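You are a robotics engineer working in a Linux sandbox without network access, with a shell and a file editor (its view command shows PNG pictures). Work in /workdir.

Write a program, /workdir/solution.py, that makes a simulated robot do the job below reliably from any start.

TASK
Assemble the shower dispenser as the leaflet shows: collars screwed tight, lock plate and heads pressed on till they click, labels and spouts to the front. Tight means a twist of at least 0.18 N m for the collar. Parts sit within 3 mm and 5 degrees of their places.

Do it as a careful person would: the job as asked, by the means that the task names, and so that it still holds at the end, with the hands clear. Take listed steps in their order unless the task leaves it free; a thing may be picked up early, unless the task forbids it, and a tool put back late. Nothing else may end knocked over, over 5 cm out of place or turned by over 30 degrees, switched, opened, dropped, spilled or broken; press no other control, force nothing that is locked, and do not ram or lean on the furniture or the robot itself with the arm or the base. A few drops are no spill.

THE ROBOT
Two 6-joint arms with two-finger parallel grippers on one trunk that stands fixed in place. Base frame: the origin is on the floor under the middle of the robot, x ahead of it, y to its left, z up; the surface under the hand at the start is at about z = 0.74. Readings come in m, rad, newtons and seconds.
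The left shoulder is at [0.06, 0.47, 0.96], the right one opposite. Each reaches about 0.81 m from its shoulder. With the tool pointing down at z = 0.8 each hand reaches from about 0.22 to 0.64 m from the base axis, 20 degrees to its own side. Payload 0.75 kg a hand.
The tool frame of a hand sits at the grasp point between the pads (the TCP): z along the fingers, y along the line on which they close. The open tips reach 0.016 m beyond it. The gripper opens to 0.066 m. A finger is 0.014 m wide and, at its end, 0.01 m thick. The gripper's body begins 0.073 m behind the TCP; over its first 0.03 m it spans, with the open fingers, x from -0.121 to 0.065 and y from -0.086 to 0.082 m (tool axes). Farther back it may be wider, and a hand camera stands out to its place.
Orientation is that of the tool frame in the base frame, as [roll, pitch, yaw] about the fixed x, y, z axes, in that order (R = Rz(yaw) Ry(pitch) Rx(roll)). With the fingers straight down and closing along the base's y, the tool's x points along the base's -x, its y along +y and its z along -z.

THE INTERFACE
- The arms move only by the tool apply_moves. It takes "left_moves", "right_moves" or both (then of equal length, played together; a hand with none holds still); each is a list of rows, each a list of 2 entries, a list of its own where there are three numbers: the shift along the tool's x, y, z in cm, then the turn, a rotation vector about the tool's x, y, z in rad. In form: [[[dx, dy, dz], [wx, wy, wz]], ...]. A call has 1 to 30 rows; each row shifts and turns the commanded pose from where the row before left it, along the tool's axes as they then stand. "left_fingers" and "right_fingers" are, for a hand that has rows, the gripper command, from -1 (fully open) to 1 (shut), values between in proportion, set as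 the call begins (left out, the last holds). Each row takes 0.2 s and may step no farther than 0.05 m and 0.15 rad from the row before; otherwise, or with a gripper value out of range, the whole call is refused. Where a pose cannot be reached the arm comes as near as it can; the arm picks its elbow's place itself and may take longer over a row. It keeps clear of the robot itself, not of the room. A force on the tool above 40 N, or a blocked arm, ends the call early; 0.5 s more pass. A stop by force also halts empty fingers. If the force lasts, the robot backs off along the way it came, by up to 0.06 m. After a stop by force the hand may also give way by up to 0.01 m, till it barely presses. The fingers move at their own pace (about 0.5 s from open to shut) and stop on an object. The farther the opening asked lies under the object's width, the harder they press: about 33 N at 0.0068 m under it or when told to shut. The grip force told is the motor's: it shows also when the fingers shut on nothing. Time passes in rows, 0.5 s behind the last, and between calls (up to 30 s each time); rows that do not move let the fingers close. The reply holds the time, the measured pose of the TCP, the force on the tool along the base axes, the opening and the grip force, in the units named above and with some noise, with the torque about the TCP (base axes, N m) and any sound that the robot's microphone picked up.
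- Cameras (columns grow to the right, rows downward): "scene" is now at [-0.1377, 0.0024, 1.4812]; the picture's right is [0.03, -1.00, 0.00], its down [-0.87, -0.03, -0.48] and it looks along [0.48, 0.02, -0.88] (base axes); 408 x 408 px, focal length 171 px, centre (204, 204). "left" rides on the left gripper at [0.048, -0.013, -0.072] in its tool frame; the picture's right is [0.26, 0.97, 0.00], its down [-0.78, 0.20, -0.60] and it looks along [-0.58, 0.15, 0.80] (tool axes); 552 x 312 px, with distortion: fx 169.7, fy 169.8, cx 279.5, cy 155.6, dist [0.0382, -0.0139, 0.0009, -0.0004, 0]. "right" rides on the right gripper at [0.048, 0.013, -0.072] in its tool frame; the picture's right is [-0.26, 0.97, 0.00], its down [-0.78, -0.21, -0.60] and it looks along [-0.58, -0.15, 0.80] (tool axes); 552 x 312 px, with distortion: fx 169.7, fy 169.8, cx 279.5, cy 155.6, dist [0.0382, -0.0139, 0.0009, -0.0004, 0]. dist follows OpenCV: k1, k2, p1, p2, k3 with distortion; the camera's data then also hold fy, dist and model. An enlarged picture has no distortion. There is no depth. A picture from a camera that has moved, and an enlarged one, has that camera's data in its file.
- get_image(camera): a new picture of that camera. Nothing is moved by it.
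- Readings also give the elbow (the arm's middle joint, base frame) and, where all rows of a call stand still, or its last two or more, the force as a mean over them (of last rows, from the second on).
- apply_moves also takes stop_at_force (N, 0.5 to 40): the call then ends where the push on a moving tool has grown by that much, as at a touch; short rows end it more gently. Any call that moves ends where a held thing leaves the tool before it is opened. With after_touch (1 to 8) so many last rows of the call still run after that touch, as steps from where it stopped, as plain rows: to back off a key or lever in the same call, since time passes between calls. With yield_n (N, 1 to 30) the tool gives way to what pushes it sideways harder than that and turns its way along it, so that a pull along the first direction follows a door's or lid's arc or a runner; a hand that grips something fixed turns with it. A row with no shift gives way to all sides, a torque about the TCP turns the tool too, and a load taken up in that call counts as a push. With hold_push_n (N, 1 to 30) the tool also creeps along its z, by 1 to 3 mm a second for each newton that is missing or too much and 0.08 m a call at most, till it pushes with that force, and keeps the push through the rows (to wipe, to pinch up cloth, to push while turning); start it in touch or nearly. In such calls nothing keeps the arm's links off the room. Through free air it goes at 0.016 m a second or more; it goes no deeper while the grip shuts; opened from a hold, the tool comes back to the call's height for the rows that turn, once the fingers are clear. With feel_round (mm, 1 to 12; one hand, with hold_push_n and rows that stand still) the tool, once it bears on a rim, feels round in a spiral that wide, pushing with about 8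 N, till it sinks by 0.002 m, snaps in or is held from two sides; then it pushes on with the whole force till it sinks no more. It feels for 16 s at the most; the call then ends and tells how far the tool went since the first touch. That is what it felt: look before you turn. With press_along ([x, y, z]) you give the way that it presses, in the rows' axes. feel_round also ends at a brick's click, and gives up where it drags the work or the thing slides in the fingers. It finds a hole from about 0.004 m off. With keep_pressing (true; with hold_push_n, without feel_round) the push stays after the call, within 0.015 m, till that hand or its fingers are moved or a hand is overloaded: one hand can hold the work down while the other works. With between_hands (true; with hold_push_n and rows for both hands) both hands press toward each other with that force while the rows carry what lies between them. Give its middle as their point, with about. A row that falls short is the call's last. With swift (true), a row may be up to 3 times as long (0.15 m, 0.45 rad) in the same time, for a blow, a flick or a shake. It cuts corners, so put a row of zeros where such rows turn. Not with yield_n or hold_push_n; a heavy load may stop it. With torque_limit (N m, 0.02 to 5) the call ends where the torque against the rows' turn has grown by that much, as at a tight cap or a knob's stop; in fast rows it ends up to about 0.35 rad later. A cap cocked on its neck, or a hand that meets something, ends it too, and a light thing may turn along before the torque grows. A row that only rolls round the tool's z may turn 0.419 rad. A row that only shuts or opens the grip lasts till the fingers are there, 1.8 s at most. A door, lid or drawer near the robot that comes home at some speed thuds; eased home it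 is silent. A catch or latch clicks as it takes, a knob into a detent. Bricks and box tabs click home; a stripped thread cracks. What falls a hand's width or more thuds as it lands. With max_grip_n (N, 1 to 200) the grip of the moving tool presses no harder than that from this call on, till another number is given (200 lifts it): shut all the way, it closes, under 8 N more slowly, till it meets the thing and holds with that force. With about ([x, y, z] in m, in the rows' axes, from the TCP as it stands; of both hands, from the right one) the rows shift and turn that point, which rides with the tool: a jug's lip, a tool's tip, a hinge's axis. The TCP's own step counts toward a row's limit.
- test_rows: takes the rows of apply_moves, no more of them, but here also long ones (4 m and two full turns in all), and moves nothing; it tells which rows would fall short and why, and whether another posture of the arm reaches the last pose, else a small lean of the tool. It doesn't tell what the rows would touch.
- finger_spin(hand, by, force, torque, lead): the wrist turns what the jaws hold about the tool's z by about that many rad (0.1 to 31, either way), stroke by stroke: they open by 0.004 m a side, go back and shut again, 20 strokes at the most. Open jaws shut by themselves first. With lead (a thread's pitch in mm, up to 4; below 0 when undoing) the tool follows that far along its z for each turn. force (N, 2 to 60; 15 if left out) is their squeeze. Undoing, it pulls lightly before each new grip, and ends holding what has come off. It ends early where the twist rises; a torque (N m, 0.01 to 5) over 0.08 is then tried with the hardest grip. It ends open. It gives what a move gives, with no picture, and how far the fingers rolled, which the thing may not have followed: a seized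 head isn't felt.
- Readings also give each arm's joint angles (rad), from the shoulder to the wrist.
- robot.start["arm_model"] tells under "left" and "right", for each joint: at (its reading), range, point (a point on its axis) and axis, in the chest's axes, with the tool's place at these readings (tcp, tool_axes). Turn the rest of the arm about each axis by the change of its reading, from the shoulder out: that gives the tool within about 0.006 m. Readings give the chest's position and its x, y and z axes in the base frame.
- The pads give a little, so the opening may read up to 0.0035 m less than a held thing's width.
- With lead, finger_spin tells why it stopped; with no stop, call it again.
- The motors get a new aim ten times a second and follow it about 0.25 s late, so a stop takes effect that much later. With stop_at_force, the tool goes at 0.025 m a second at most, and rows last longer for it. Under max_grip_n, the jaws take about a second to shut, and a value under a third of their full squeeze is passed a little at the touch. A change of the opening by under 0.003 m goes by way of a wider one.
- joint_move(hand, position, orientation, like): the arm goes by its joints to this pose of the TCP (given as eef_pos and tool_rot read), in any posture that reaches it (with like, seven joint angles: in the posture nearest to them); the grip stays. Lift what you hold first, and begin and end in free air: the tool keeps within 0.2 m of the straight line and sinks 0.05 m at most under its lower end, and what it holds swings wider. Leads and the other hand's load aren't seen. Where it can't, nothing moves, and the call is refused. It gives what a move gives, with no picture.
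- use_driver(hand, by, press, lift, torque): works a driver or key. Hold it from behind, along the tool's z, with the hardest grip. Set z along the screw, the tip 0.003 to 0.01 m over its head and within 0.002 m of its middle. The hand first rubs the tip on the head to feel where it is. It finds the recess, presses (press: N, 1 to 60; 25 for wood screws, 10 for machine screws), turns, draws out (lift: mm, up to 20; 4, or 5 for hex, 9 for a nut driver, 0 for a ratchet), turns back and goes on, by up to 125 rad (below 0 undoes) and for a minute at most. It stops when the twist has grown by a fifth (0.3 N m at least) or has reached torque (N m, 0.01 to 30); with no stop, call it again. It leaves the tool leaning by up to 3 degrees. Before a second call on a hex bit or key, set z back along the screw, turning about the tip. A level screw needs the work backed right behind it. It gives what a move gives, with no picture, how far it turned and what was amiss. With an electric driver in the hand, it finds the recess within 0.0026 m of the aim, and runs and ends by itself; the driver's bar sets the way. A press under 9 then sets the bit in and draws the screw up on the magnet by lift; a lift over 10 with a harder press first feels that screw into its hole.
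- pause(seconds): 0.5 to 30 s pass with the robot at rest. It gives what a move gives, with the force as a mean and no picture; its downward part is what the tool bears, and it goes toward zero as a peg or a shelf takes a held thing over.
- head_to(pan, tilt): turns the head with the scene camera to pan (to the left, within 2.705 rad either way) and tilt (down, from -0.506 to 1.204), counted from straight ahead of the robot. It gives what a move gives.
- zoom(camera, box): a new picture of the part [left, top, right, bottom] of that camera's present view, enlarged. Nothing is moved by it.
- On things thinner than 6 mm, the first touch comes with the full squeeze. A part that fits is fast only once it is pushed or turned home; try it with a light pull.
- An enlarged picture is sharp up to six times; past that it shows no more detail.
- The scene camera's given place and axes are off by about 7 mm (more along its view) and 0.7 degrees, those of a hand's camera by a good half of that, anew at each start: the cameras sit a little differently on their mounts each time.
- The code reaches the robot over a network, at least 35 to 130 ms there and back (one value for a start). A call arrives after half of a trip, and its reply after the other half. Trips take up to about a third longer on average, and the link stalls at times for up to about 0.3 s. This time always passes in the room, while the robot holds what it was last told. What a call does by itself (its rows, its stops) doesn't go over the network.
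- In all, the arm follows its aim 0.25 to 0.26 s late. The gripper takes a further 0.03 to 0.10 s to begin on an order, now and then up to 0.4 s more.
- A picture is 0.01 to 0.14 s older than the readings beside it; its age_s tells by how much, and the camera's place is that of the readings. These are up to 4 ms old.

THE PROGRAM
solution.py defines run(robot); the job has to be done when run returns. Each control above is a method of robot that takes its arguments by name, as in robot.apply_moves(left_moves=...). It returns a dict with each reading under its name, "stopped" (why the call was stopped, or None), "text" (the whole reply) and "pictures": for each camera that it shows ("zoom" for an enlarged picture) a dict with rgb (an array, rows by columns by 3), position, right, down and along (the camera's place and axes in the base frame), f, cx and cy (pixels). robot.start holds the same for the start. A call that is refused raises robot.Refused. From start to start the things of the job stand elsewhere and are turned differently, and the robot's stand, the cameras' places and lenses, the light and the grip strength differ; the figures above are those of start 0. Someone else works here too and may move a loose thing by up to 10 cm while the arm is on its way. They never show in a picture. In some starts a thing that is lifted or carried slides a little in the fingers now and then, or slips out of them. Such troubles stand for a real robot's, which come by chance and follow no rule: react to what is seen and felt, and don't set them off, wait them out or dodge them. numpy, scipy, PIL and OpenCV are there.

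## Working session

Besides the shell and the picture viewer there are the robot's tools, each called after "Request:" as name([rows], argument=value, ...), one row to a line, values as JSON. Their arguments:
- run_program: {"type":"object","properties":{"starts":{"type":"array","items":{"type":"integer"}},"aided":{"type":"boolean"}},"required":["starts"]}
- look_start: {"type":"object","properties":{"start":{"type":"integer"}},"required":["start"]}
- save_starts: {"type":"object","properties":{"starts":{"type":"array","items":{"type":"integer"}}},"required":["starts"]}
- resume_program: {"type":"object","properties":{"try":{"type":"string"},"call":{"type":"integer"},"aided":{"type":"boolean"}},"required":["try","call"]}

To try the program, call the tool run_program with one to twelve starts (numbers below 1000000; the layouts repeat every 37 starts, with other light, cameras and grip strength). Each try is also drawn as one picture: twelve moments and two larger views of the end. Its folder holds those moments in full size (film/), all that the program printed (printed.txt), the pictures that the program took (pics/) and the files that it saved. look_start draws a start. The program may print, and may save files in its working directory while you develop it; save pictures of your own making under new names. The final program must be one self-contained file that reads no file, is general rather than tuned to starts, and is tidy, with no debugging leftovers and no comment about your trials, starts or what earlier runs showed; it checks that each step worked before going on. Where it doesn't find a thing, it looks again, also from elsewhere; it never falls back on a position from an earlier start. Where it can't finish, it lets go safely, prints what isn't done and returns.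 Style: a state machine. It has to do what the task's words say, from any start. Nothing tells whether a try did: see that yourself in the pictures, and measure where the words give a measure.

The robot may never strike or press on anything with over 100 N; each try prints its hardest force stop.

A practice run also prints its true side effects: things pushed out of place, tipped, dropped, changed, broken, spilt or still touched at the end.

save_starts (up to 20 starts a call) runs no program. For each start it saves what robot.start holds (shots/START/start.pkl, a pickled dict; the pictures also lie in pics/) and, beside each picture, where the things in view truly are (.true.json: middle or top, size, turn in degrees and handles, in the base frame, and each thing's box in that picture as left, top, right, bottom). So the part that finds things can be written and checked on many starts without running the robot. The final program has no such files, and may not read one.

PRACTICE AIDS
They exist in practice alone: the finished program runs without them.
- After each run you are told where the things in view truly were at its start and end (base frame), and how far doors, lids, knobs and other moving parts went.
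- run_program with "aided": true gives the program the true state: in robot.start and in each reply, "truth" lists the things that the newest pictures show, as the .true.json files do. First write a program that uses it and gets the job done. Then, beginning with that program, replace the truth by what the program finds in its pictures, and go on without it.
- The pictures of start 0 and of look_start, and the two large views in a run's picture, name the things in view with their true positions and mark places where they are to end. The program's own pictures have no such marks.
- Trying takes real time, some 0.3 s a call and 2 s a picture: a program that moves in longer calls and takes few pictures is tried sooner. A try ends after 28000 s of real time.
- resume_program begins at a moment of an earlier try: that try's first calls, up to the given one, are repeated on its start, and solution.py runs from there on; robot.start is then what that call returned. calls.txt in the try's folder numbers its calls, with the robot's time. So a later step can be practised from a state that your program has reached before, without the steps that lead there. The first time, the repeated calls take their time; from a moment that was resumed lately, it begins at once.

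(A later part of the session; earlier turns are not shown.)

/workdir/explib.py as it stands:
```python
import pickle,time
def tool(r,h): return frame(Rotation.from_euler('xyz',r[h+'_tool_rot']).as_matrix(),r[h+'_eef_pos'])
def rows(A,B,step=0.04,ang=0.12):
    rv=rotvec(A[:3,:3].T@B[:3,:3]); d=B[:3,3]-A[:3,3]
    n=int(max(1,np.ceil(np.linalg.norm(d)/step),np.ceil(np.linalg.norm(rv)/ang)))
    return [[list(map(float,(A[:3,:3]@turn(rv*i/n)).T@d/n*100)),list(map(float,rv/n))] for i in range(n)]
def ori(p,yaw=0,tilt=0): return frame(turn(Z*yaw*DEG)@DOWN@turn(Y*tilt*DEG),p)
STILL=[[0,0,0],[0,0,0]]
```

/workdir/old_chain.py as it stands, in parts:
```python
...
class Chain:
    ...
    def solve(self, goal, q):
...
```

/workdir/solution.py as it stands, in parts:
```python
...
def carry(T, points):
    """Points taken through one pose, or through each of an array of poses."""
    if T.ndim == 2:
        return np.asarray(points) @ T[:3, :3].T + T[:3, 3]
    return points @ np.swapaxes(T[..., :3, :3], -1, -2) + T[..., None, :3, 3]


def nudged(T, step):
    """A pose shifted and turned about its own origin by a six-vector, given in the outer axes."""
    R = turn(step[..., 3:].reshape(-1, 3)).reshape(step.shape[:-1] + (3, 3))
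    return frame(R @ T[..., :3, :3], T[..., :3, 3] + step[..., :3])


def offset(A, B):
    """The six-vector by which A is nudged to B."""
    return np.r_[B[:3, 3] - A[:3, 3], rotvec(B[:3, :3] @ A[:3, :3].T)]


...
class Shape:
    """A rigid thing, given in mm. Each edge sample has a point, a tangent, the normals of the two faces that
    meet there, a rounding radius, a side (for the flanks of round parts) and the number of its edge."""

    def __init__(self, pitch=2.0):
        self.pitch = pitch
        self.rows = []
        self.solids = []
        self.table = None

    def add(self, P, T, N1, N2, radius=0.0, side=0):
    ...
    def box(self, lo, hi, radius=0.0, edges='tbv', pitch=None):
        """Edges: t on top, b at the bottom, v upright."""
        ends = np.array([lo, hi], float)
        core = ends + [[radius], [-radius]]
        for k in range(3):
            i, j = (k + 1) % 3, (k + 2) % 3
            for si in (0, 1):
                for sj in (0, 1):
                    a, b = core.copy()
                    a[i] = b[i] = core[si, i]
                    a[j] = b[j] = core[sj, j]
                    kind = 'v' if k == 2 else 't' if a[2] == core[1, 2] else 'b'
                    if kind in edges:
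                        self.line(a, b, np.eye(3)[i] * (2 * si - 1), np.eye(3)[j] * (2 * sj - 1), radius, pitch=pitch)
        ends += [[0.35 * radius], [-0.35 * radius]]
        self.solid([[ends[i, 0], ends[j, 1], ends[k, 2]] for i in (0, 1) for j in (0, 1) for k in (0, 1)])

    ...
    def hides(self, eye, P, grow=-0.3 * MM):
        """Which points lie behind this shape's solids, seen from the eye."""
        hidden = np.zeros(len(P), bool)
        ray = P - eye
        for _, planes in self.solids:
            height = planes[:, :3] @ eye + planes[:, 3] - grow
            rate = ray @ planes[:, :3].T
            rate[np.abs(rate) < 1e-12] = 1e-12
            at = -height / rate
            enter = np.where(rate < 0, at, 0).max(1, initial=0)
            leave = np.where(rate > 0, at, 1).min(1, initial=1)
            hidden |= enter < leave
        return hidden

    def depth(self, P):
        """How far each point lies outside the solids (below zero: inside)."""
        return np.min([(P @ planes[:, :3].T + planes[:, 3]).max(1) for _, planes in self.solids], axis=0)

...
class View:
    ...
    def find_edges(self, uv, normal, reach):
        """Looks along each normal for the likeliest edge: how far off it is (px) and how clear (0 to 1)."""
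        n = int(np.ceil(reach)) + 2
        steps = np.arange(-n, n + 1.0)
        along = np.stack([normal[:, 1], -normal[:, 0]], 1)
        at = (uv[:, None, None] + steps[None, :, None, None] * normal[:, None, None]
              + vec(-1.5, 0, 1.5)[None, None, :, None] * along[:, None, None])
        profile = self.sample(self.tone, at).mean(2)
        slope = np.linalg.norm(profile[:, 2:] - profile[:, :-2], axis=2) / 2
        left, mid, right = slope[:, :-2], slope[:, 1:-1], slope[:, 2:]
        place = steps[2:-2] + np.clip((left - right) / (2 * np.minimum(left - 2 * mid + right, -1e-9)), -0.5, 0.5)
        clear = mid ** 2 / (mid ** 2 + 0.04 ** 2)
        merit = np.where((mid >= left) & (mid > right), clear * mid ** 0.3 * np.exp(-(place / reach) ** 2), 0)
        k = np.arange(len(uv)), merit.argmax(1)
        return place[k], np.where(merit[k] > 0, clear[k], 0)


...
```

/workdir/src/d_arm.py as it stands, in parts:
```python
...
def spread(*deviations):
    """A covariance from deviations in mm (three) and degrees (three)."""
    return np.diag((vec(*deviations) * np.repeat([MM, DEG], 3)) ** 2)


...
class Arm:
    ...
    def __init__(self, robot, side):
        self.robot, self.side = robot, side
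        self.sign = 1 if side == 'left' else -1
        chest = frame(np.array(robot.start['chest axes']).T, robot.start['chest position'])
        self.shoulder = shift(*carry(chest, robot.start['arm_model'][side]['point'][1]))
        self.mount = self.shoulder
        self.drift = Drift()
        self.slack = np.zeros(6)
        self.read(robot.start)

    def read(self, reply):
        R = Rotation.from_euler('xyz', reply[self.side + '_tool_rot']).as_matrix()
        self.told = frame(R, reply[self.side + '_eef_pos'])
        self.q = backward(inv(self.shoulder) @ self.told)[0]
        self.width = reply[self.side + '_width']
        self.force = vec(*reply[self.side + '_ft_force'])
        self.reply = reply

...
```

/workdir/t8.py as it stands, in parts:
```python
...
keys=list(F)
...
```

View /workdir/v/a.png

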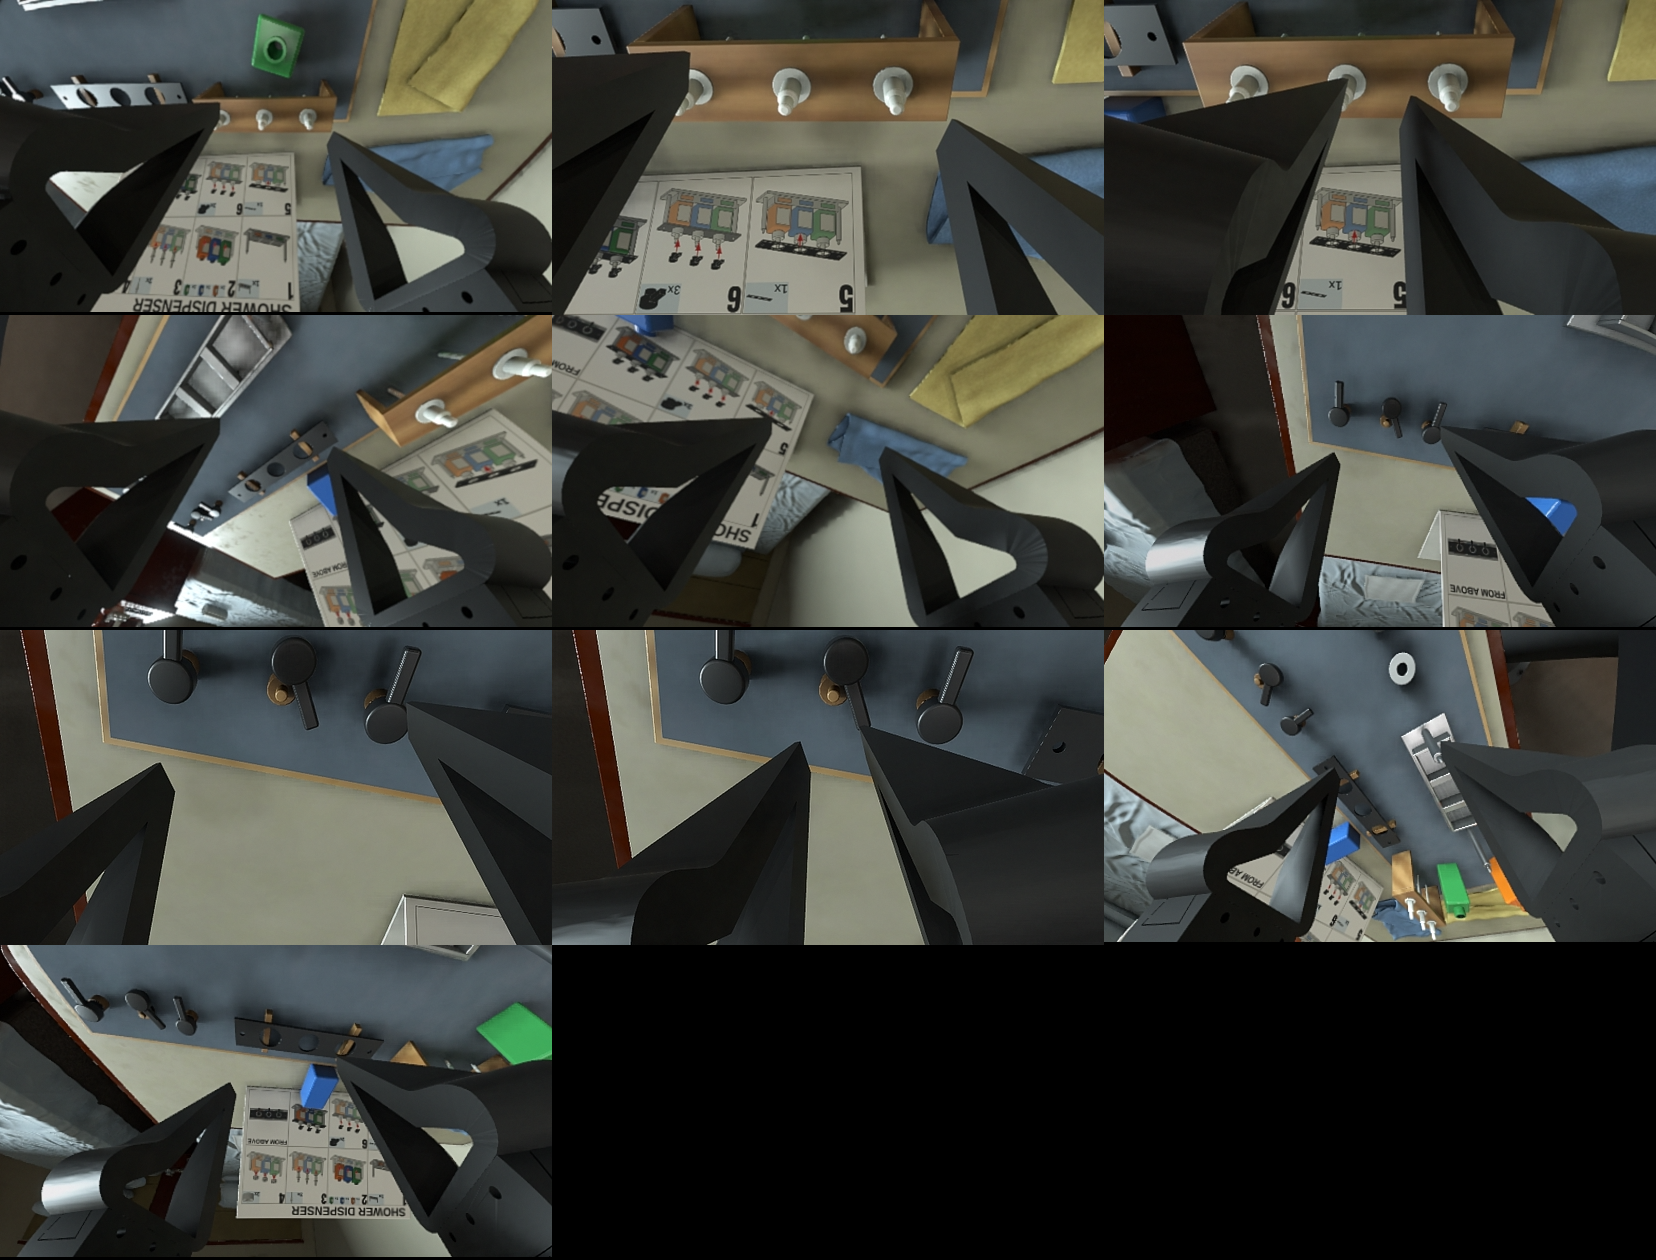

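View /workdir/v/b.png

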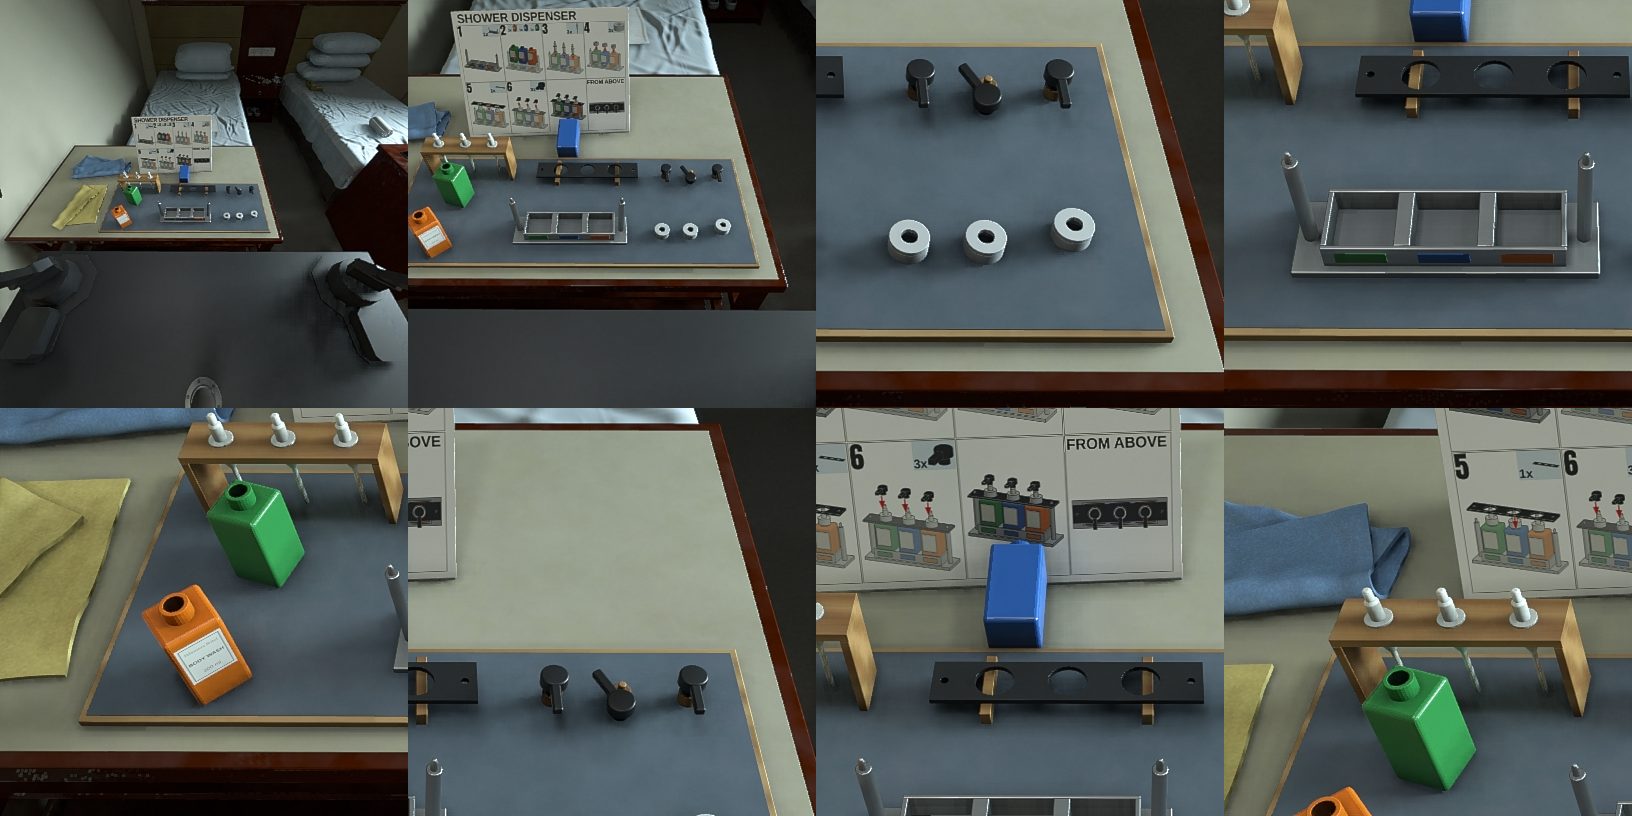

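```bash
cd /workdir && mkdir -p old && cp src/*.py dims.py bundle.py t8.py old/ && cat > src/a_geom.py <<'E'
import numpy as np
import cv2
from scipy.linalg import block_diag
from scipy.spatial import ConvexHull
from scipy.spatial.transform import Rotation

# ---------------------------------------------------------------- rigid motions (4 x 4 matrices; m, rad)

MM = 0.001
DEG = np.pi / 180
X, Y, Z = np.eye(3)
RANDOM = np.random.default_rng(0)


def vec(*values):
    return np.array(values, float)


def length(v):
    return np.sqrt(np.sum(v * v, -1))


def unit(v):
    return v / np.maximum(length(v), 1e-12)[..., None]


def turn(rotvecs):
    rotvecs = np.array(rotvecs, float)
    return Rotation.from_rotvec(rotvecs.reshape(-1, 3)).as_matrix().reshape(rotvecs.shape + (3,))


def rotvec(R):
    return Rotation.from_matrix(R.reshape(-1, 3, 3)).as_rotvec().reshape(R.shape[:-1])


def frame(R=np.eye(3), p=(0, 0, 0)):
    T = np.zeros(np.broadcast_shapes(np.shape(R)[:-2], np.shape(p)[:-1]) + (4, 4))
    T[..., :3, :3], T[..., :3, 3], T[..., 3, 3] = R, p, 1
    return T


def shift(x=0.0, y=0.0, z=0.0):
    return frame(p=np.stack(np.broadcast_arrays(x, y, z), -1))


def spin(axis, angle):
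    return frame(turn(np.multiply.outer(angle, axis)))


def inv(T):
    R = np.swapaxes(T[..., :3, :3], -1, -2)
    return frame(R, -(R @ T[..., :3, 3:])[..., 0])


def carry(T, points):
    """Points taken through one pose, or through each of an array of poses."""
    if T.ndim == 2:
        return np.asarray(points) @ T[:3, :3].T + T[:3, 3]
    return points @ np.swapaxes(T[..., :3, :3], -1, -2) + T[..., None, :3, 3]


def nudged(T, step):
    """A pose shifted and turned about its own origin by a six-vector, given in the outer axes."""
    return frame(turn(step[..., 3:]) @ T[..., :3, :3], T[..., :3, 3] + step[..., :3])


def offset(A, B):
    """The six-vector by which A is nudged to B."""
    R = B[..., :3, :3] @ np.swapaxes(A[..., :3, :3], -1, -2)
    return np.concatenate([B[..., :3, 3] - A[..., :3, 3], rotvec(R)], -1)


def wrap(angle, period=2 * np.pi):
    return (angle + period / 2) % period - period / 2


def heading(T):
    return np.arctan2(T[..., 1, 0], T[..., 0, 0])


def lean(T):
    return np.arccos(np.clip(T[..., 2, 2], -1, 1))


def spread(*deviations):
    """A covariance from deviations in mm (three) and degrees (three)."""
    return np.diag((vec(*deviations) * np.repeat([MM, DEG], 3)) ** 2)


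def scatter(covariance, count):
    return RANDOM.standard_normal((count, 6)) @ np.linalg.cholesky(covariance).T


# ---------------------------------------------------------------- shapes: sampled edges and convex solids


class Solid:
    def __init__(self, corners):
        self.corners = corners
        self.planes = np.unique(np.round(ConvexHull(corners).equations, 7), axis=0)
        self.middle = (corners.min(0) + corners.max(0)) / 2
        self.radius = length(corners - self.middle).max()

    def span(self, start, ray, grow=0.0):
        """Where the lines start + t * ray enter and leave; they miss where the first is the greater."""
        rate = ray @ self.planes[:, :3].T
        rate = np.where(np.abs(rate) < 1e-9, 1e-9, rate)
        at = (grow - start @ self.planes[:, :3].T - self.planes[:, 3]) / rate
        return np.where(rate < 0, at, -np.inf).max(-1), np.where(rate > 0, at, np.inf).min(-1)


class Shape:
    """A rigid thing, given in mm. Each edge sample has a point, a tangent, the normals of the two faces that
    meet there, a rounding radius, a side (for the flanks of round parts) and the number of its edge."""

    def __init__(self, pitch=2.0):
        self.pitch = pitch
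        self.table = np.zeros((0, 15))
        self.solids = []

    def add(self, P, T, N1, N2, radius=0.0, side=0):
        n, number = len(P), self.table[-1, 14] + 1 if len(self.table) else 0
        cols = [np.broadcast_to(c, (n, 3)) for c in (P * MM, T, N1, N2)]
        cols += [np.broadcast_to(c, (n,))[:, None] for c in (radius * MM, side, number)]
        self.table = np.vstack([self.table, np.hstack(cols)])

    def line(self, a, b, n1=Z, n2=Z, radius=0.0, side=0):
        a, b = vec(*a), vec(*b)
        n = max(3, int(length(b - a) / self.pitch + 0.5))
        s = (np.arange(n) + 0.5) / n
        if np.ndim(radius):
            radius = radius[0] + s * (radius[1] - radius[0])
        self.add(a + s[:, None] * (b - a), unit(b - a), n1, n2, radius, side)

    def loop(self, corners, normal=Z):
        for a, b in zip(corners, np.roll(corners, 1, 0)):
            self.line(a, b, normal, normal)

    def ring(self, x, y, z, r, up=1, out=1, radius=0.0):
        n = max(16, int(2 * np.pi * r / self.pitch + 0.5))
        for quarter in np.array_split(2 * np.pi * (np.arange(n) + 0.5) / n, 4):
            radial = np.c_[np.cos(quarter), np.sin(quarter), 0 * quarter]
            P = vec(x, y, z - up * radius) + (r - out * radius) * radial
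            self.add(P, np.cross(Z, radial), up * Z, out * radial, radius)

    def solid(self, corners):
        self.solids.append(Solid(np.asarray(corners, float) * MM))

    def box(self, lo, hi, radius=0.0, edges='tbv'):
        """Edges: t on top, b at the bottom, v upright."""
        ends = np.array([lo, hi], float)
        core = ends + [[radius], [-radius]]
        for k in range(3):
            i, j = (k + 1) % 3, (k + 2) % 3
            for si, sj in np.ndindex(2, 2):
                a, b = core.copy()
                a[i] = b[i] = core[si, i]
                a[j] = b[j] = core[sj, j]
                if ('v' if k == 2 else 't' if a[2] == core[1, 2] else 'b') in edges:
                    self.line(a, b, np.eye(3)[i] * (2 * si - 1), np.eye(3)[j] * (2 * sj - 1), radius)
        ends += [[0.35 * radius], [-0.35 * radius]]
        self.solid([ends[list(corner), [0, 1, 2]] for corner in np.ndindex(2, 2, 2)])

    def drum(self, x, y, r, z0, z1, radius=0.0, edges='tbv', top=None):
        """An upright cylinder, or a cone where the top's radius is given."""
        top = r if top is None else top
        if 't' in edges:
            self.ring(x, y, z1, top, 1, radius=radius)
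        if 'b' in edges:
            self.ring(x, y, z0, r, -1, radius=radius)
        if 'v' in edges:
            for side in (1, -1):
                self.line((x, y, z0 + radius), (x, y, z1 - radius), radius=(r, top), side=side)
        cut = 0.35 * radius
        self.solid([[x + (q - cut) * np.cos(t), y + (q - cut) * np.sin(t), z]
                    for q, z in ((r, z0 + cut), (top, z1 - cut)) for t in np.arange(12) * np.pi / 6])

    def outline(self, eye, index=slice(None)):
        """Points and tangents of the edges as an eye (or each of many eyes) sees them, and which of them face it."""
        t = self.table[index].astype(np.float32)
        P, T, N1, N2, radius, side = t[:, :3], t[:, 3:6], t[:, 6:9], t[:, 9:12], t[:, 12], t[:, 13]
        sight = eye.astype(np.float32)[..., None, :] - P
        across = sight - T * np.einsum('...i,...i', sight, T)[..., None]
        far = np.sqrt(np.einsum('...i,...i', across, across)) + 1e-9
        normal = np.cross(T, across) / far[..., None]
        sign = np.where(side != 0, side, np.sign(np.einsum('...i,...i', normal, N1 + N2)))
        s = np.minimum(radius / far, 1)
        P = P + (radius * sign * np.sqrt(1 - s * s))[..., None] * normal + (radius * s / far)[..., None] * across
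        a, b = np.einsum('...i,...i', sight, N1) - radius, np.einsum('...i,...i', sight, N2) - radius
        return P, T, np.where(side != 0, s < 0.9, np.where(radius > 0, a * b < 0, (a > 0) | (b > 0)))

    def hides(self, eye, P, grow):
        """Which points lie behind this shape's solids, seen from the eye."""
        hidden = np.zeros(len(P), bool)
        rays = P - eye
        ways = unit(rays)
        for solid in self.solids:
            to = solid.middle - eye
            near = np.flatnonzero(to @ to - (ways @ to) ** 2 < (solid.radius + 2 * abs(grow)) ** 2)
            if len(near):
                enter, leave = solid.span(eye, rays[near], grow)
                hidden[near] |= np.maximum(enter, 0) < np.minimum(leave, 1)
        return hidden

    def outside(self, P):
        """How far each point lies outside the solids (below zero: inside)."""
        return np.min([(P @ solid.planes[:, :3].T + solid.planes[:, 3]).max(-1) for solid in self.solids], axis=0)

    def corners(self):
        return np.vstack([solid.corners for solid in self.solids])


class Body:
    """A shape with a pose, in the world or riding on another body."""

    def __init__(self, shape=None, local=np.eye(4), parent=None, blur=-0.3 * MM):
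        self.shape, self.local, self.parent = shape, local, parent
        self.blur = blur

    @property
    def pose(self):
        return self.base @ self.local

    @property
    def base(self):
        return np.eye(4) if self.parent is None else self.parent.pose

    def rides(self, other):
        return self is other or (self.parent is not None and self.parent.rides(other))

    def attach(self, parent):
        pose, self.parent = self.pose, parent
        self.local = inv(self.base) @ pose
E
cat > src/b_view.py <<'E'
# ---------------------------------------------------------------- pictures, and the fitting of bodies to them


def sample(image, uv):
    flat = np.asarray(uv, np.float32).reshape(-1, 2)
    padded = np.zeros((len(flat) // 1024 + 1, 1024, 2), np.float32)
    padded.reshape(-1, 2)[:len(flat)] = flat
    out = cv2.remap(image, padded, None, cv2.INTER_LINEAR, borderMode=cv2.BORDER_REPLICATE)
    return out.reshape(-1, *image.shape[2:])[:len(flat)].reshape(*np.shape(uv)[:-1], *image.shape[2:])


def grain(image, faint):
    """The direction of the edges at each pixel as a doubled angle, about of unit length where they are clear."""
    gx, gy = (np.atleast_3d(cv2.Sobel(image, cv2.CV_32F, i, 1 - i, scale=1 / 8)) for i in (1, 0))
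    xx, xy, yy = (gx * gx).sum(2), (gx * gy).sum(2), (gy * gy).sum(2)
    return np.dstack([xx - yy, 2 * xy]) / (xx + yy + faint ** 2)[..., None]


def doubled(direction):
    """The doubled angle of the normal to a direction in the picture."""
    x, y = direction[..., 0], direction[..., 1]
    return np.stack([y * y - x * x, -2 * x * y], -1) / (x * x + y * y + 1e-12)[..., None]


class View:
    """One picture with its lens; the camera is a body whose axes are right, down and along."""

    def __init__(self, picture, camera):
        self.camera = camera
        self.rgb = np.ascontiguousarray(picture['rgb'], np.uint8)
        self.size = vec(*self.rgb.shape[1::-1])
        self.f = vec(picture['f'], picture.get('fy', picture['f']))
        self.c = vec(picture['cx'], picture['cy']) - 0.5
        self.dist = vec(*picture.get('dist', np.zeros(5)))
        axes = np.array([picture['right'], picture['down'], picture['along']], float).T
        self.told = frame(turn(rotvec(axes)), picture['position'])
        self.smooth = cv2.GaussianBlur(self.rgb.astype(np.float32), (0, 0), 0.7)
        self.maps = {}

    def pixels(self, Q):
        """Where points, given in the camera's axes, show."""
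        depth = np.maximum(Q[..., 2], 1e-3)
        x, y = Q[..., 0] / depth, Q[..., 1] / depth
        if self.dist.any():
            k1, k2, p1, p2, k3 = self.dist.tolist()
            r2 = np.minimum(x * x + y * y, 4.0)
            k = 1 + r2 * (k1 + r2 * (k2 + r2 * k3))
            x, y = x * k + 2 * p1 * x * y + p2 * (r2 + 2 * x * x), y * k + p1 * (r2 + 2 * y * y) + 2 * p2 * x * y
        return np.stack([x * self.f[0] + self.c[0], y * self.f[1] + self.c[1]], -1)

    def project(self, P):
        return self.pixels(carry(inv(self.camera.pose), P))

    def rays(self, uv):
        K = np.array([[self.f[0], 0, self.c[0]], [0, self.f[1], self.c[1]], [0, 0, 1]])
        q = cv2.undistortPoints(np.asarray(uv, float).reshape(-1, 1, 2), K, self.dist).reshape(-1, 2)
        return unit(np.c_[q, np.ones(len(q))]) @ self.camera.pose[:3, :3].T

    def holds(self, uv, border=3):
        return ((uv > border) & (uv < self.size - 1 - border)).all(-1)

    def sees(self, P, bodies):
        """Which points of the world lie in the picture and behind none of the bodies."""
        Q = carry(inv(self.camera.pose), P)
        seen = self.holds(self.pixels(Q)) & (length(Q[:, :2]) < 1.9 * Q[:, 2])
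        for body in bodies:
            back = inv(body.pose)
            seen[seen] = ~body.shape.hides(carry(back, self.camera.pose[:3, 3]), carry(back, P[seen]), body.blur)
        return seen

    def edges(self, blur):
        if 'edges' not in self.maps:
            self.maps['edges'] = grain(np.log(self.smooth + 25), 0.05)
        if blur not in self.maps:
            self.maps[blur] = cv2.GaussianBlur(self.maps['edges'], (0, 0), blur) * max(1.0, blur / 1.5)
        return self.maps[blur]

    def find_edges(self, uv, normal, reach):
        """Looks along each normal for the likeliest edge: how far off it is (px) and how clear (0 to 1)."""
        n = int(np.ceil(reach.max())) + 2
        steps = np.arange(-n, n + 1.0)
        line = uv[:, None] + steps[:, None] * normal[:, None]
        along = 1.5 * np.c_[normal[:, 1], -normal[:, 0]][:, None]
        profile = sum(sample(self.smooth, line + k * along) for k in (-1, 0, 1)) / 3
        rise = (profile[:, 2:] - profile[:, :-2]) / 2
        slope = length(rise)
        left, mid, right = slope[:, :-2], slope[:, 1:-1], slope[:, 2:]
        place = steps[2:-2] + np.clip((left - right) / (2 * np.minimum(left - 2 * mid + right, -1e-9)), -0.5, 0.5)
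        contrast = length(rise[:, 1:-1] / (profile[:, 2:-2] + 25))
        clear = contrast ** 2 / (contrast ** 2 + 0.04 ** 2)
        merit = ((mid >= left) & (mid > right)) * clear * contrast ** 0.3 * np.exp(-(place / reach[:, None]) ** 2)
        best = np.arange(len(uv)), merit.argmax(1)
        return place[best], clear[best] * (merit[best] > 0)


class Trace:
    """The edge samples of some bodies that one view shows, a few pixels apart."""

    def __init__(self, view, bodies, blockers, apart=4):
        self.view, self.bodies = view, bodies
        eye = view.camera.pose[:3, 3]
        self.index = [slice(None)] * len(bodies)
        P, T, facing, owner, edge = self.points()
        number = np.concatenate([np.arange(len(body.shape.table)) for body in bodies])
        keep = np.flatnonzero(facing & (np.abs(np.sum(unit(P - eye) * T, 1)) < 0.985) & view.sees(P, []))
        cell = (view.project(P[keep]) // apart) @ vec(1, 1000)
        keep = keep[np.unique(edge[keep] * 1e6 + cell, return_index=True)[1]]
        keep = np.sort(keep[view.sees(P[keep], blockers)])
        self.index = [number[keep[owner[keep] == k]] for k in range(len(bodies))]
        self.owner, self.edge = owner[keep], np.unique(edge[keep], return_inverse=True)[1]
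        self.count = len(keep)

    def points(self):
        parts = []
        for k, (body, index) in enumerate(zip(self.bodies, self.index)):
            pose = body.pose
            P, T, facing = body.shape.outline(carry(inv(pose), self.view.camera.pose[:3, 3]), index)
            edge = body.shape.table[index, 14] + 1000 * k
            parts.append((carry(pose, P), T @ pose[:3, :3].T, facing, np.full(len(P), k), edge))
        return [np.concatenate(column) for column in zip(*parts)]

    def project(self):
        """Sets the samples' places, their normals in the picture, and how they move along those."""
        self.P, T = self.points()[:2]
        self.uv = self.view.project(self.P)
        slopes = np.stack([self.view.project(self.P + 1e-5 * axis) - self.uv for axis in (X, Y, Z)], -1) / 1e-5
        along = unit(np.einsum('nij,nj->ni', slopes, T))
        self.normal = np.c_[-along[:, 1], along[:, 0]]
        self.pull = np.einsum('ni,nij->nj', self.normal, slopes)

    def sense(self, mover):
        """For each sample: 1 if it moves with a body, -1 if the camera does, 0 if both or neither do."""
        return vec(*[body.rides(mover) for body in self.bodies])[self.owner] - self.view.camera.rides(mover)

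    def jacobian(self, mover):
        R = mover.base[:3, :3]
        arms = self.P - mover.pose[:3, 3]
        return self.sense(mover)[:, None] * np.c_[self.pull @ R, np.cross(arms, self.pull) @ R]


def trace_all(views, bodies, blockers, apart=4):
    traces = [Trace(view, bodies, blockers, apart) for view in views]
    return [trace for trace in traces if trace.count]


def fit(views, bodies, blockers, priors, reaches=(2.0, 1.4, 1.0, 0.7, 0.5, 0.4, 0.4)):
    """Moves the bodies named in priors (body: (pose, covariance)) till the edges of all bodies lie on those of
    the pictures, which are sought within each of the reaches (mm) in turn. Gives the covariance of each."""
    weight = block_diag(*[np.linalg.inv(covariance) for _, covariance in priors.values()])
    for k, reach in enumerate(reaches):
        if k % 4 == 0:
            traces = trace_all(views, bodies, blockers)
        A = weight.copy()
        b = weight @ np.concatenate([offset(body.local, pose) for body, (pose, _) in priors.items()])
        for trace in traces:
            trace.project()
            scale = length(trace.pull) * MM
            window = np.clip(reach * (scale + 1.5), 1.3, 9)
            off, clear = trace.view.find_edges(trace.uv, trace.normal, window)
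            w = clear / (1 + (2 * off / window) ** 2) ** 2
            w /= 0.4 ** 2 + np.bincount(trace.edge, w)[trace.edge] * (0.2 ** 2 + (0.15 * scale) ** 2)
            J = np.hstack([trace.jacobian(body) for body in priors])
            A += J.T @ (J * w[:, None])
            b += J.T @ (w * off)
        for body, step in zip(priors, np.linalg.solve(A, b).reshape(-1, 6)):
            body.local = nudged(body.local, step)
    covariance = np.linalg.inv(A)
    return {body: covariance[6 * k:6 * k + 6, 6 * k:6 * k + 6] for k, body in enumerate(priors)}


def support(views, bodies, blockers):
    """The share of the bodies' visible edges that the pictures bear out, and the number of samples seen."""
    marks = [np.zeros(0)]
    for trace in trace_all(views, bodies, blockers):
        trace.project()
        near = 0.8 + 0.25 * length(trace.pull) * MM
        off, clear = trace.view.find_edges(trace.uv, trace.normal, 2 * near)
        way = sample(trace.view.edges(0.7), trace.uv + off[:, None] * trace.normal)
        along = np.sum(unit(way) * doubled(trace.normal[:, ::-1] * (1, -1)), 1)
        marks.append(np.sqrt(clear) * np.exp(-(off / near) ** 4) * (along > 0.6))
    marks = np.concatenate(marks)
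    return marks.sum() / (len(marks) + 5), len(marks)


def climb(merit, trials, vary, keep, children):
    """Keeps the best trials and lets each give way to the best of its children."""
    parents = trials[np.argsort(-merit(trials))[:keep]]
    brood = vary(np.repeat(parents, children, 0))
    brood[::children] = parents
    best = merit(brood).reshape(len(parents), children).argmax(1)
    return brood[np.arange(len(parents)) * children + best]


def seek(views, bodies, blockers, mover, covariance):
    """Tries many poses of one body within a covariance, and leaves it at the one whose edges agree best."""
    traces = trace_all(views, bodies, blockers, 7)
    for trace in traces:
        trace.project()
    J = np.vstack([np.zeros((1, 6))] + [trace.jacobian(mover) for trace in traces])
    moved = np.count_nonzero(J.any(1))
    if moved < 8:
        return
    H, weight = J.T @ J / moved, np.linalg.inv(covariance)
    start, base, back = mover.local, mover.base, inv(mover.pose)

    def merit(steps):
        move = base @ nudged(start, steps) @ back
        total = -0.006 * np.sum(steps @ weight * steps, 1)
        for trace in traces:
            view, pick = trace.view, np.flatnonzero(trace.sense(mover))[::moved // 250 + 1]
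            to_camera = inv(view.camera.pose) @ (inv(move) if view.camera.rides(mover) else move)
            uv = view.pixels(carry(to_camera.astype(np.float32), trace.P[pick].astype(np.float32)))
            ways = doubled(trace.normal[pick, ::-1] * (1, -1))
            total += np.einsum('nmi,mi->n', sample(view.edges(blur), uv), ways) * (moved // 250 + 1) / moved
        return total

    wide = np.sqrt(np.trace(H @ covariance))
    steps = np.vstack([np.zeros(6), scatter(1.5 * covariance, int(np.clip(20 * wide ** 2, 60, 3000)))])
    for pixels, keep in ((6, 40), (4, 24), (3, 16), (2, 10), (1.4, 6), (1, 4), (0.7, 2)):
        if pixels < 1.2 * max(wide, 1):
            blur = float(np.clip(round(0.7 * pixels), 1, 4))
            near = np.linalg.inv(4 * weight + H * 6 / pixels ** 2)
            steps = climb(merit, steps, lambda s: s + scatter(near, len(s)), keep, 30)
    mover.local = nudged(start, steps[merit(steps).argmax()])
E
cat > t1.py <<'E'
import pickle,numpy as np,cv2
d=pickle.load(open('runs/013_start45/log.pkl','rb'))
for t in d['truth']: print(t)
print(d['start'].keys())
E
python3 t1.py; ls runs/013_start45 runs/013_start45/pics | head -30
```

```text
{'name': 'shampoo bottle', 'centre': [0.486, 0.35, 0.803], 'size': [0.05, 0.05, 0.106], 'yaw': 162.0, 'tilt': 0, 'foot_top_z': [0.75, 0.856]}
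{'name': 'pump', 'centre': [0.565, 0.39, 0.816], 'size': [0.023, 0.023, 0.12], 'yaw': -90.0, 'tilt': 0, 'foot_top_z': [0.756, 0.876]}
{'name': 'conditioner bottle', 'centre': [0.671, 0.112, 0.772], 'size': [0.05, 0.05, 0.106], 'yaw': 89.0, 'tilt': 82, 'foot_top_z': [0.74, 0.804]}
{'name': 'pump', 'centre': [0.565, 0.33, 0.816], 'size': [0.023, 0.023, 0.12], 'yaw': -90.0, 'tilt': 0, 'foot_top_z': [0.756, 0.876]}
{'name': 'body wash bottle', 'centre': [0.358, 0.37, 0.803], 'size': [0.05, 0.05, 0.106], 'yaw': -50.0, 'tilt': 0, 'foot_top_z': [0.75, 0.856]}
{'name': 'pump', 'centre': [0.565, 0.27, 0.816], 'size': [0.023, 0.023, 0.12], 'yaw': -90.0, 'tilt': 0, 'foot_top_z': [0.756, 0.876]}
{'name': 'collar', 'centre': [0.39, -0.105, 0.758], 'size': [0.032, 0.03, 0.016], 'yaw': -90.0, 'tilt': 0, 'foot_top_z': [0.75, 0.766]}
{'name': 'pump head', 'centre': [0.541, -0.125, 0.772], 'size': [0.025, 0.053, 0.021], 'yaw': -90.0, 'tilt': 0, 'foot_top_z': [0.762, 0.783]}
{'name': 'collar', 'centre': [0.39, -0.165, 0.758], 'size': [0.032, 0.03, 0.016], 'yaw': -90.0, 'tilt': 0, 'foot_top_z': [0.75, 0.766]}
{'name': 'pump head', 'centre': [0.548, -0.176, 0.762], 'size': [0.025, 0.053, 0.021], 'yaw': 117.0, 'tilt': 8, 'foot_top_z': [0.749, 0.775]}
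{'name': 'collar', 'centre': [0.402, -0.236, 0.758], 'size': [0.032, 0.03, 0.016], 'yaw': 87.0, 'tilt': 0, 'foot_top_z': [0.75, 0.766]}
{'name': 'pump head', 'centre': [0.541, -0.245, 0.772], 'size': [0.025, 0.053, 0.021], 'yaw': -90.0, 'tilt': 0, 'foot_top_z': [0.762, 0.783]}
{'name': 'lock plate', 'centre': [0.56, 0.06, 0.766], 'size': [0.238, 0.046, 0.005], 'yaw': -90.0, 'tilt': 0, 'foot_top_z': [0.764, 0.769]}
{'name': 'dispenser bracket', 'centre': [0.395, 0.09, 0.806], 'size': [0.24, 0.07, 0.112], 'yaw': -90.0, 'tilt': 0, 'foot_top_z': [0.75, 0.862]}
{'name': 'dispenser parts board', 'centre': [0.465, 0.09, 0.792], 'size': [0.78, 0.31, 0.104], 'yaw': -90.0, 'tilt': 0, 'foot_top_z': [0.74, 0.844]}
{'name': 'yellow cloth', 'centre': [0.469, 0.615, 0.746], 'corners': [[0.61, 0.533, 0.743], [0.602, 0.66, 0.745], [0.34, 0.7, 0.756], [0.361, 0.511, 0.743]], 'top_z': 0.759}
{'name': 'leaflet', 'centre': [0.805, 0.171, 0.873], 'size': [0.42, 0.193, 0.265], 'yaw': -87.0, 'tilt': 0, 'foot_top_z': [0.74, 1.005]}
{'name': 'blue towel', 'centre': [0.743, 0.617, 0.75], 'corners': [[0.857, 0.741, 0.756], [0.65, 0.747, 0.751], [0.692, 0.456, 0.76], [0.792, 0.451, 0.755]], 'top_z': 0.769}
dict_keys(['stopped', 'text', 'time', 'left_eef_pos', 'left_tool_rot', 'left_ft_force', 'left_moment', 'left_width', 'left_grip_force', 'left_joint angles', 'left_elbow', 'right_eef_pos', 'right_tool_rot', 'right_ft_force', 'right_moment', 'right_width', 'right_grip_force', 'right_joint angles', 'right_elbow', 'chest position', 'chest axes', 'head pan, tilt', 'truth', 'arm_model'])
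runs/013_start45:
calls.txt
film
film.png
log.pkl
pics
printed.txt
solution.py

runs/013_start45/pics:
000_left.json
000_left.png
000_right.json
000_right.png
000_scene.json
000_scene.png
005_scene.json
005_scene.png
006_zoom.json
006_zoom.png
007_zoom.json
007_zoom.png
008_zoom.json
008_zoom.png
009_zoom.json
009_zoom.png
010_zoom.json
010_zoom.png
011_zoom.json
011_zoom.png
```

```bash
cd /workdir && cat > src/e_models.py <<'E'
# ---------------------------------------------------------------- what things look like (mm)
# The board's frame has its origin on the board under the bracket's middle; the dispenser's front faces -x.

BOARD = vec(-85, -390, 225, 390)
TABLE_Z = -10
POCKETS = {'green': 64, 'blue': 0, 'orange': -64}
POST_Y, POST_TOP = 108, 101
FLOOR, NECK_TOP, FLANGE = 6, 106, 2.2
RACK_X, RACK_YS, RACK_TOP = 170, (180, 240, 300), 94
PEG_X, PEG_YS, PEG_TOP = 160, (-215, -275, -335), 12
PLATE_REST = (165, -30, 14)


def board_shape():
    s = Shape(2.5)
    x0, y0, x1, y1 = BOARD + vec(6, 6, -6, -6)
    s.loop([(x0, y0, 0), (x1, y0, 0), (x1, y1, 0), (x0, y1, 0)])
    s.box((*BOARD[:2], TABLE_Z), (*BOARD[2:], 0), edges='')
    s.box((RACK_X - 25, 145.5, RACK_TOP - 7.3), (RACK_X + 25, 334.5, RACK_TOP), edges='tb')
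    for y in (145.5, 327.3):
        s.box((RACK_X - 25, y, 0), (RACK_X + 25, y + 7.2, RACK_TOP - 7.3), edges='v')
    for y in (-100, 40):
        s.box((130, y - 5, 0), (200, y + 5, PLATE_REST[2]), edges='tv')
    for y in PEG_YS:
        s.drum(PEG_X, y, 8.6, 0, PEG_TOP, edges='tv')
        s.drum(PEG_X, y, 3.5, PEG_TOP, 20, edges='')
    return s


def bracket_shape():
    s = Shape(2.0)
    s.box((-35, -120, 0), (35, 120, 6.8), edges='t')
    s.box((-28.9, -94, 6.8), (28.9, 94, 31.5), edges='tv')
    for y in POCKETS.values():
        s.loop([(-25.7, y - 25.6, 31.5), (25.7, y - 25.6, 31.5), (25.7, y + 25.6, 31.5), (-25.7, y + 25.6, 31.5)])
    for y in (-POST_Y, POST_Y):
        s.drum(0, y, 5.9, 6.8, POST_TOP, edges='tv')
        s.drum(0, y, 2.85, POST_TOP, 108, edges='v')
        s.drum(0, y, 2.85, 108, 112, top=1.3, edges='tv')
    return s


def leaflet_shape():
    s = Shape(5.0)
    s.loop([(-96, -210, 0), (0, -210, 265), (0, 210, 265), (-96, 210, 0)], unit(vec(-265, 0, 96)))
    s.solid([(x, y, z) for x, z in ((-96, 0), (96, 0), (0, 265)) for y in (-210, 210)])
    return s


def bottle_shape():
    s = Shape(2.0)
    s.box((-25, -25, 0), (25, 25, 92.4), radius=4.5)
    s.drum(0, 0, 11.9, 92.4, NECK_TOP, edges='tv')
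    s.ring(0, 0, NECK_TOP, 8.05, out=-1)
    return s


def pump_shape():
    s = Shape(1.0)
    s.drum(0, 0, 11.55, 0, FLANGE, edges='tb')
    s.drum(0, 0, 6, FLANGE, 19.3, edges='tv')
    s.drum(0, 0, 3.7, 19.3, 32, edges='tv', radius=0.7)
    s.drum(0, 0, 5, -30, 0, edges='v')
    s.drum(0, 0, 2.5, -40, -30, top=5, edges='v')
    s.drum(0, 0, 2.5, -88, -40, edges='v')
    return s


def collar_shape():
    s = Shape(1.0)
    s.drum(0, 0, 16, 0, 16)
    s.ring(0, 0, 16, 6.6, out=-1)
    return s


def plate_shape():
    s = Shape(1.5)
    s.box((-23, -119, 0), (23, 119, 5))
    for y, r in [(y, 17) for y in POCKETS.values()] + [(-POST_Y, 3.1), (POST_Y, 3.1)]:
        s.ring(0, y, 5, r, out=-1)
    return s


def head_shape():
    s = Shape(1.0)
    s.drum(0, 0, 12.3, 9.7, 21, radius=1.4)
    s.drum(0, 0, 7.6, 0, 9.7, edges='bv')
    s.box((-40, -4, 13.1), (-10, 4, 20), radius=0.8)
    return s


def finger_shape(side):
    """In the tool's axes, from the plane of the finger's pad."""
    s = Shape(1.0)
    inner, back, flank = -side * Y, unit(vec(0, 50 * side, 16.1)), unit(vec(50, 0, 12.1))
    for k in (-1, 1):
        s.line((5.3 * k, 0.5 * side, 16), (15.2 * k, 3.4 * side, -25), inner, flank * (k, 1, 1))
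        s.line((5.3 * k, 2.0 * side, 16), (15.2 * k, 18.1 * side, -25), back, flank * (k, 1, 1))
        s.line((0, 1.85 * side, -3), (5.5 * k, 3.4 * side, -25), inner, inner)
    s.line((-5.3, 0.5 * side, 16), (5.3, 0.5 * side, 16), inner, Z)
    sections = ((5.3, 0.5, 2.0, 16), (17.4, 4.1, 21.7, -34), (30, 4.1, 50, -75))
    for pair in (sections[:2], sections[1:]):
        s.solid([(k * x, side * y, z) for x, *ys, z in pair for y in ys for k in (-1, 1)])
    return s
E
cat > dev.py <<'E'
import glob,pickle,time,sys,os
for f in sorted(glob.glob('/workdir/src/[a-y]_*.py')): exec(compile(open(f).read(),f,'exec'))
np.set_printoptions(precision=2,suppress=True,linewidth=180)
U=np.repeat([1e3,1/DEG],3)
def draw(view,bodies,blockers=None,scale=2,gamma=0.7,apart=3,im=None,color=(255,0,0)):
    if im is None: im=cv2.resize((255*(view.rgb/255.)**gamma).astype(np.uint8),None,fx=scale,fy=scale,interpolation=cv2.INTER_CUBIC)
    if not bodies: return im
    t=Trace(view,bodies,bodies if blockers is None else blockers,apart)
    if t.count:
        t.project()
        for u,v in (t.uv+0.5)*scale-0.5: cv2.circle(im,(int(round(u*16)),int(round(v*16))),14,color,-1,cv2.LINE_AA,4)
    return im
def grid(ims,cols,name='v/a.png'):
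    from PIL import Image
    h=max(i.shape[0] for i in ims);w=max(i.shape[1] for i in ims)
    M=np.zeros((h*(-(-len(ims)//cols)),w*cols,3),np.uint8)
    for k,i in enumerate(ims): M[k//cols*h:k//cols*h+i.shape[0],k%cols*w:k%cols*w+i.shape[1]]=i
    Image.fromarray(M).save(name)
SURVEY=[f'runs/012_start{s}' for s in(37,38,39,40)]+[f'runs/013_start{s}' for s in(43,45,46,48,52,54,55,58,61,64,65,70)]
E
cat > t1.py <<'E'
from dev import *
board=Body(board_shape()); bracket=Body(bracket_shape())
out={}; ims=[]
for run in SURVEY:
    d=pickle.load(open(run+'/log.pkl','rb')); t0=time.time()
    cam=Body(); V=[View(l['pic'],cam) for l in d['log'][:8]]
    stage=Body(local=shift(.35,.04,.75)); board.parent=bracket.parent=stage
    cam.local=V[0].told; fixed=[board,bracket]
    tr=Trace(V[1],fixed,fixed,5); tr.project()
    P=carry(inv(stage.pose),tr.P); ways=doubled(tr.normal[:,::-1]*(1,-1))
    g=np.stack(np.meshgrid(np.arange(.15,.6,.006),np.arange(-.25,.3,.006),[.75]),-1).reshape(-1,3)
    sc=np.einsum('nmi,mi->n',sample(V[1].edges(2),V[1].project(P[None]+g[:,None])),ways)/len(P)
    stage.local=shift(*g[sc.argmax()]); far=length(g-g[sc.argmax()])>.04
    seek(V[1:2],fixed,fixed,stage,spread(4,4,8,.6,.6,1))
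    cov=spread(10,10,15,1,1,2)
    fit(V[1:],fixed,fixed,{stage:(stage.local,cov)})
    print(run[-7:],sc.max().round(2),sc[far].max().round(2),offset(shift(*d['B']),stage.local)*U,np.round(support(V[2:],fixed,fixed),2),round(time.time()-t0,1))
    out[run]=inv(stage.local)@cam.local
    ims.append(draw(V[1],fixed,scale=1))
grid(ims,4); pickle.dump(out,open('SC.pkl','wb'))
E
python3 t1.py
```

```text
start37 0.45 0.27 [ -0.22   1.51 -14.38  -0.29   0.44  -0.48] [   0.76 2680.  ] 1.2
start38 0.44 0.35 [ -8.12 -17.02  -2.9   -0.21   0.16  -1.17] [   0.76 2779.  ] 0.8
start39 0.49 0.29 [-3.07  4.04 -2.69  0.16 -0.16 -0.23] [   0.78 3193.  ] 0.7
start40 0.55 0.33 [-4.8   2.76 -0.6   0.49  0.26 -0.19] [   0.81 3030.  ] 1.0
start43 0.53 0.36 [ 1.62 -0.94 -4.62  0.33  0.26  0.28] [   0.79 2857.  ] 0.8
start45 0.52 0.32 [-12.46  -1.1    8.07  -0.02  -0.07  -0.14] [   0.78 3166.  ] 0.9
start46 0.53 0.31 [-4.93  5.11 -4.02  0.06  0.14  0.3 ] [   0.78 2694.  ] 0.8
start48 0.52 0.35 [ 2.77  2.07 -6.49  0.16  0.18 -0.03] [   0.82 3150.  ] 0.8
start52 0.46 0.29 [-3.32 -1.34 13.74 -0.6  -0.19  0.22] [   0.78 3152.  ] 1.1
start54 0.45 0.3 [-5.2  16.17  9.48  0.38 -0.41  0.94] [   0.82 2845.  ] 0.8
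start55 0.38 0.19 [ 4.18  9.98  7.59  0.48 -0.65  0.35] [   0.71 2899.  ] 0.7
start58 0.52 0.29 [15.27 -3.24  8.51  0.26 -1.05  0.53] [   0.77 3365.  ] 1.0
start61 0.49 0.31 [-1.09  6.1  -0.1   0.35 -0.11 -0.26] [   0.81 2765.  ] 0.9
start64 0.44 0.28 [-0.95 15.18 16.44  0.63 -0.36  0.21] [   0.78 3159.  ] 0.7
start65 0.57 0.36 [-26.52 -11.4    3.25  -0.44   0.76   0.11] [   0.76 2885.  ] 1.0
start70 0.35 0.26 [-2.29  7.17 -1.16  0.35  0.04  0.55] [   0.69 2565.  ] 0.8
```

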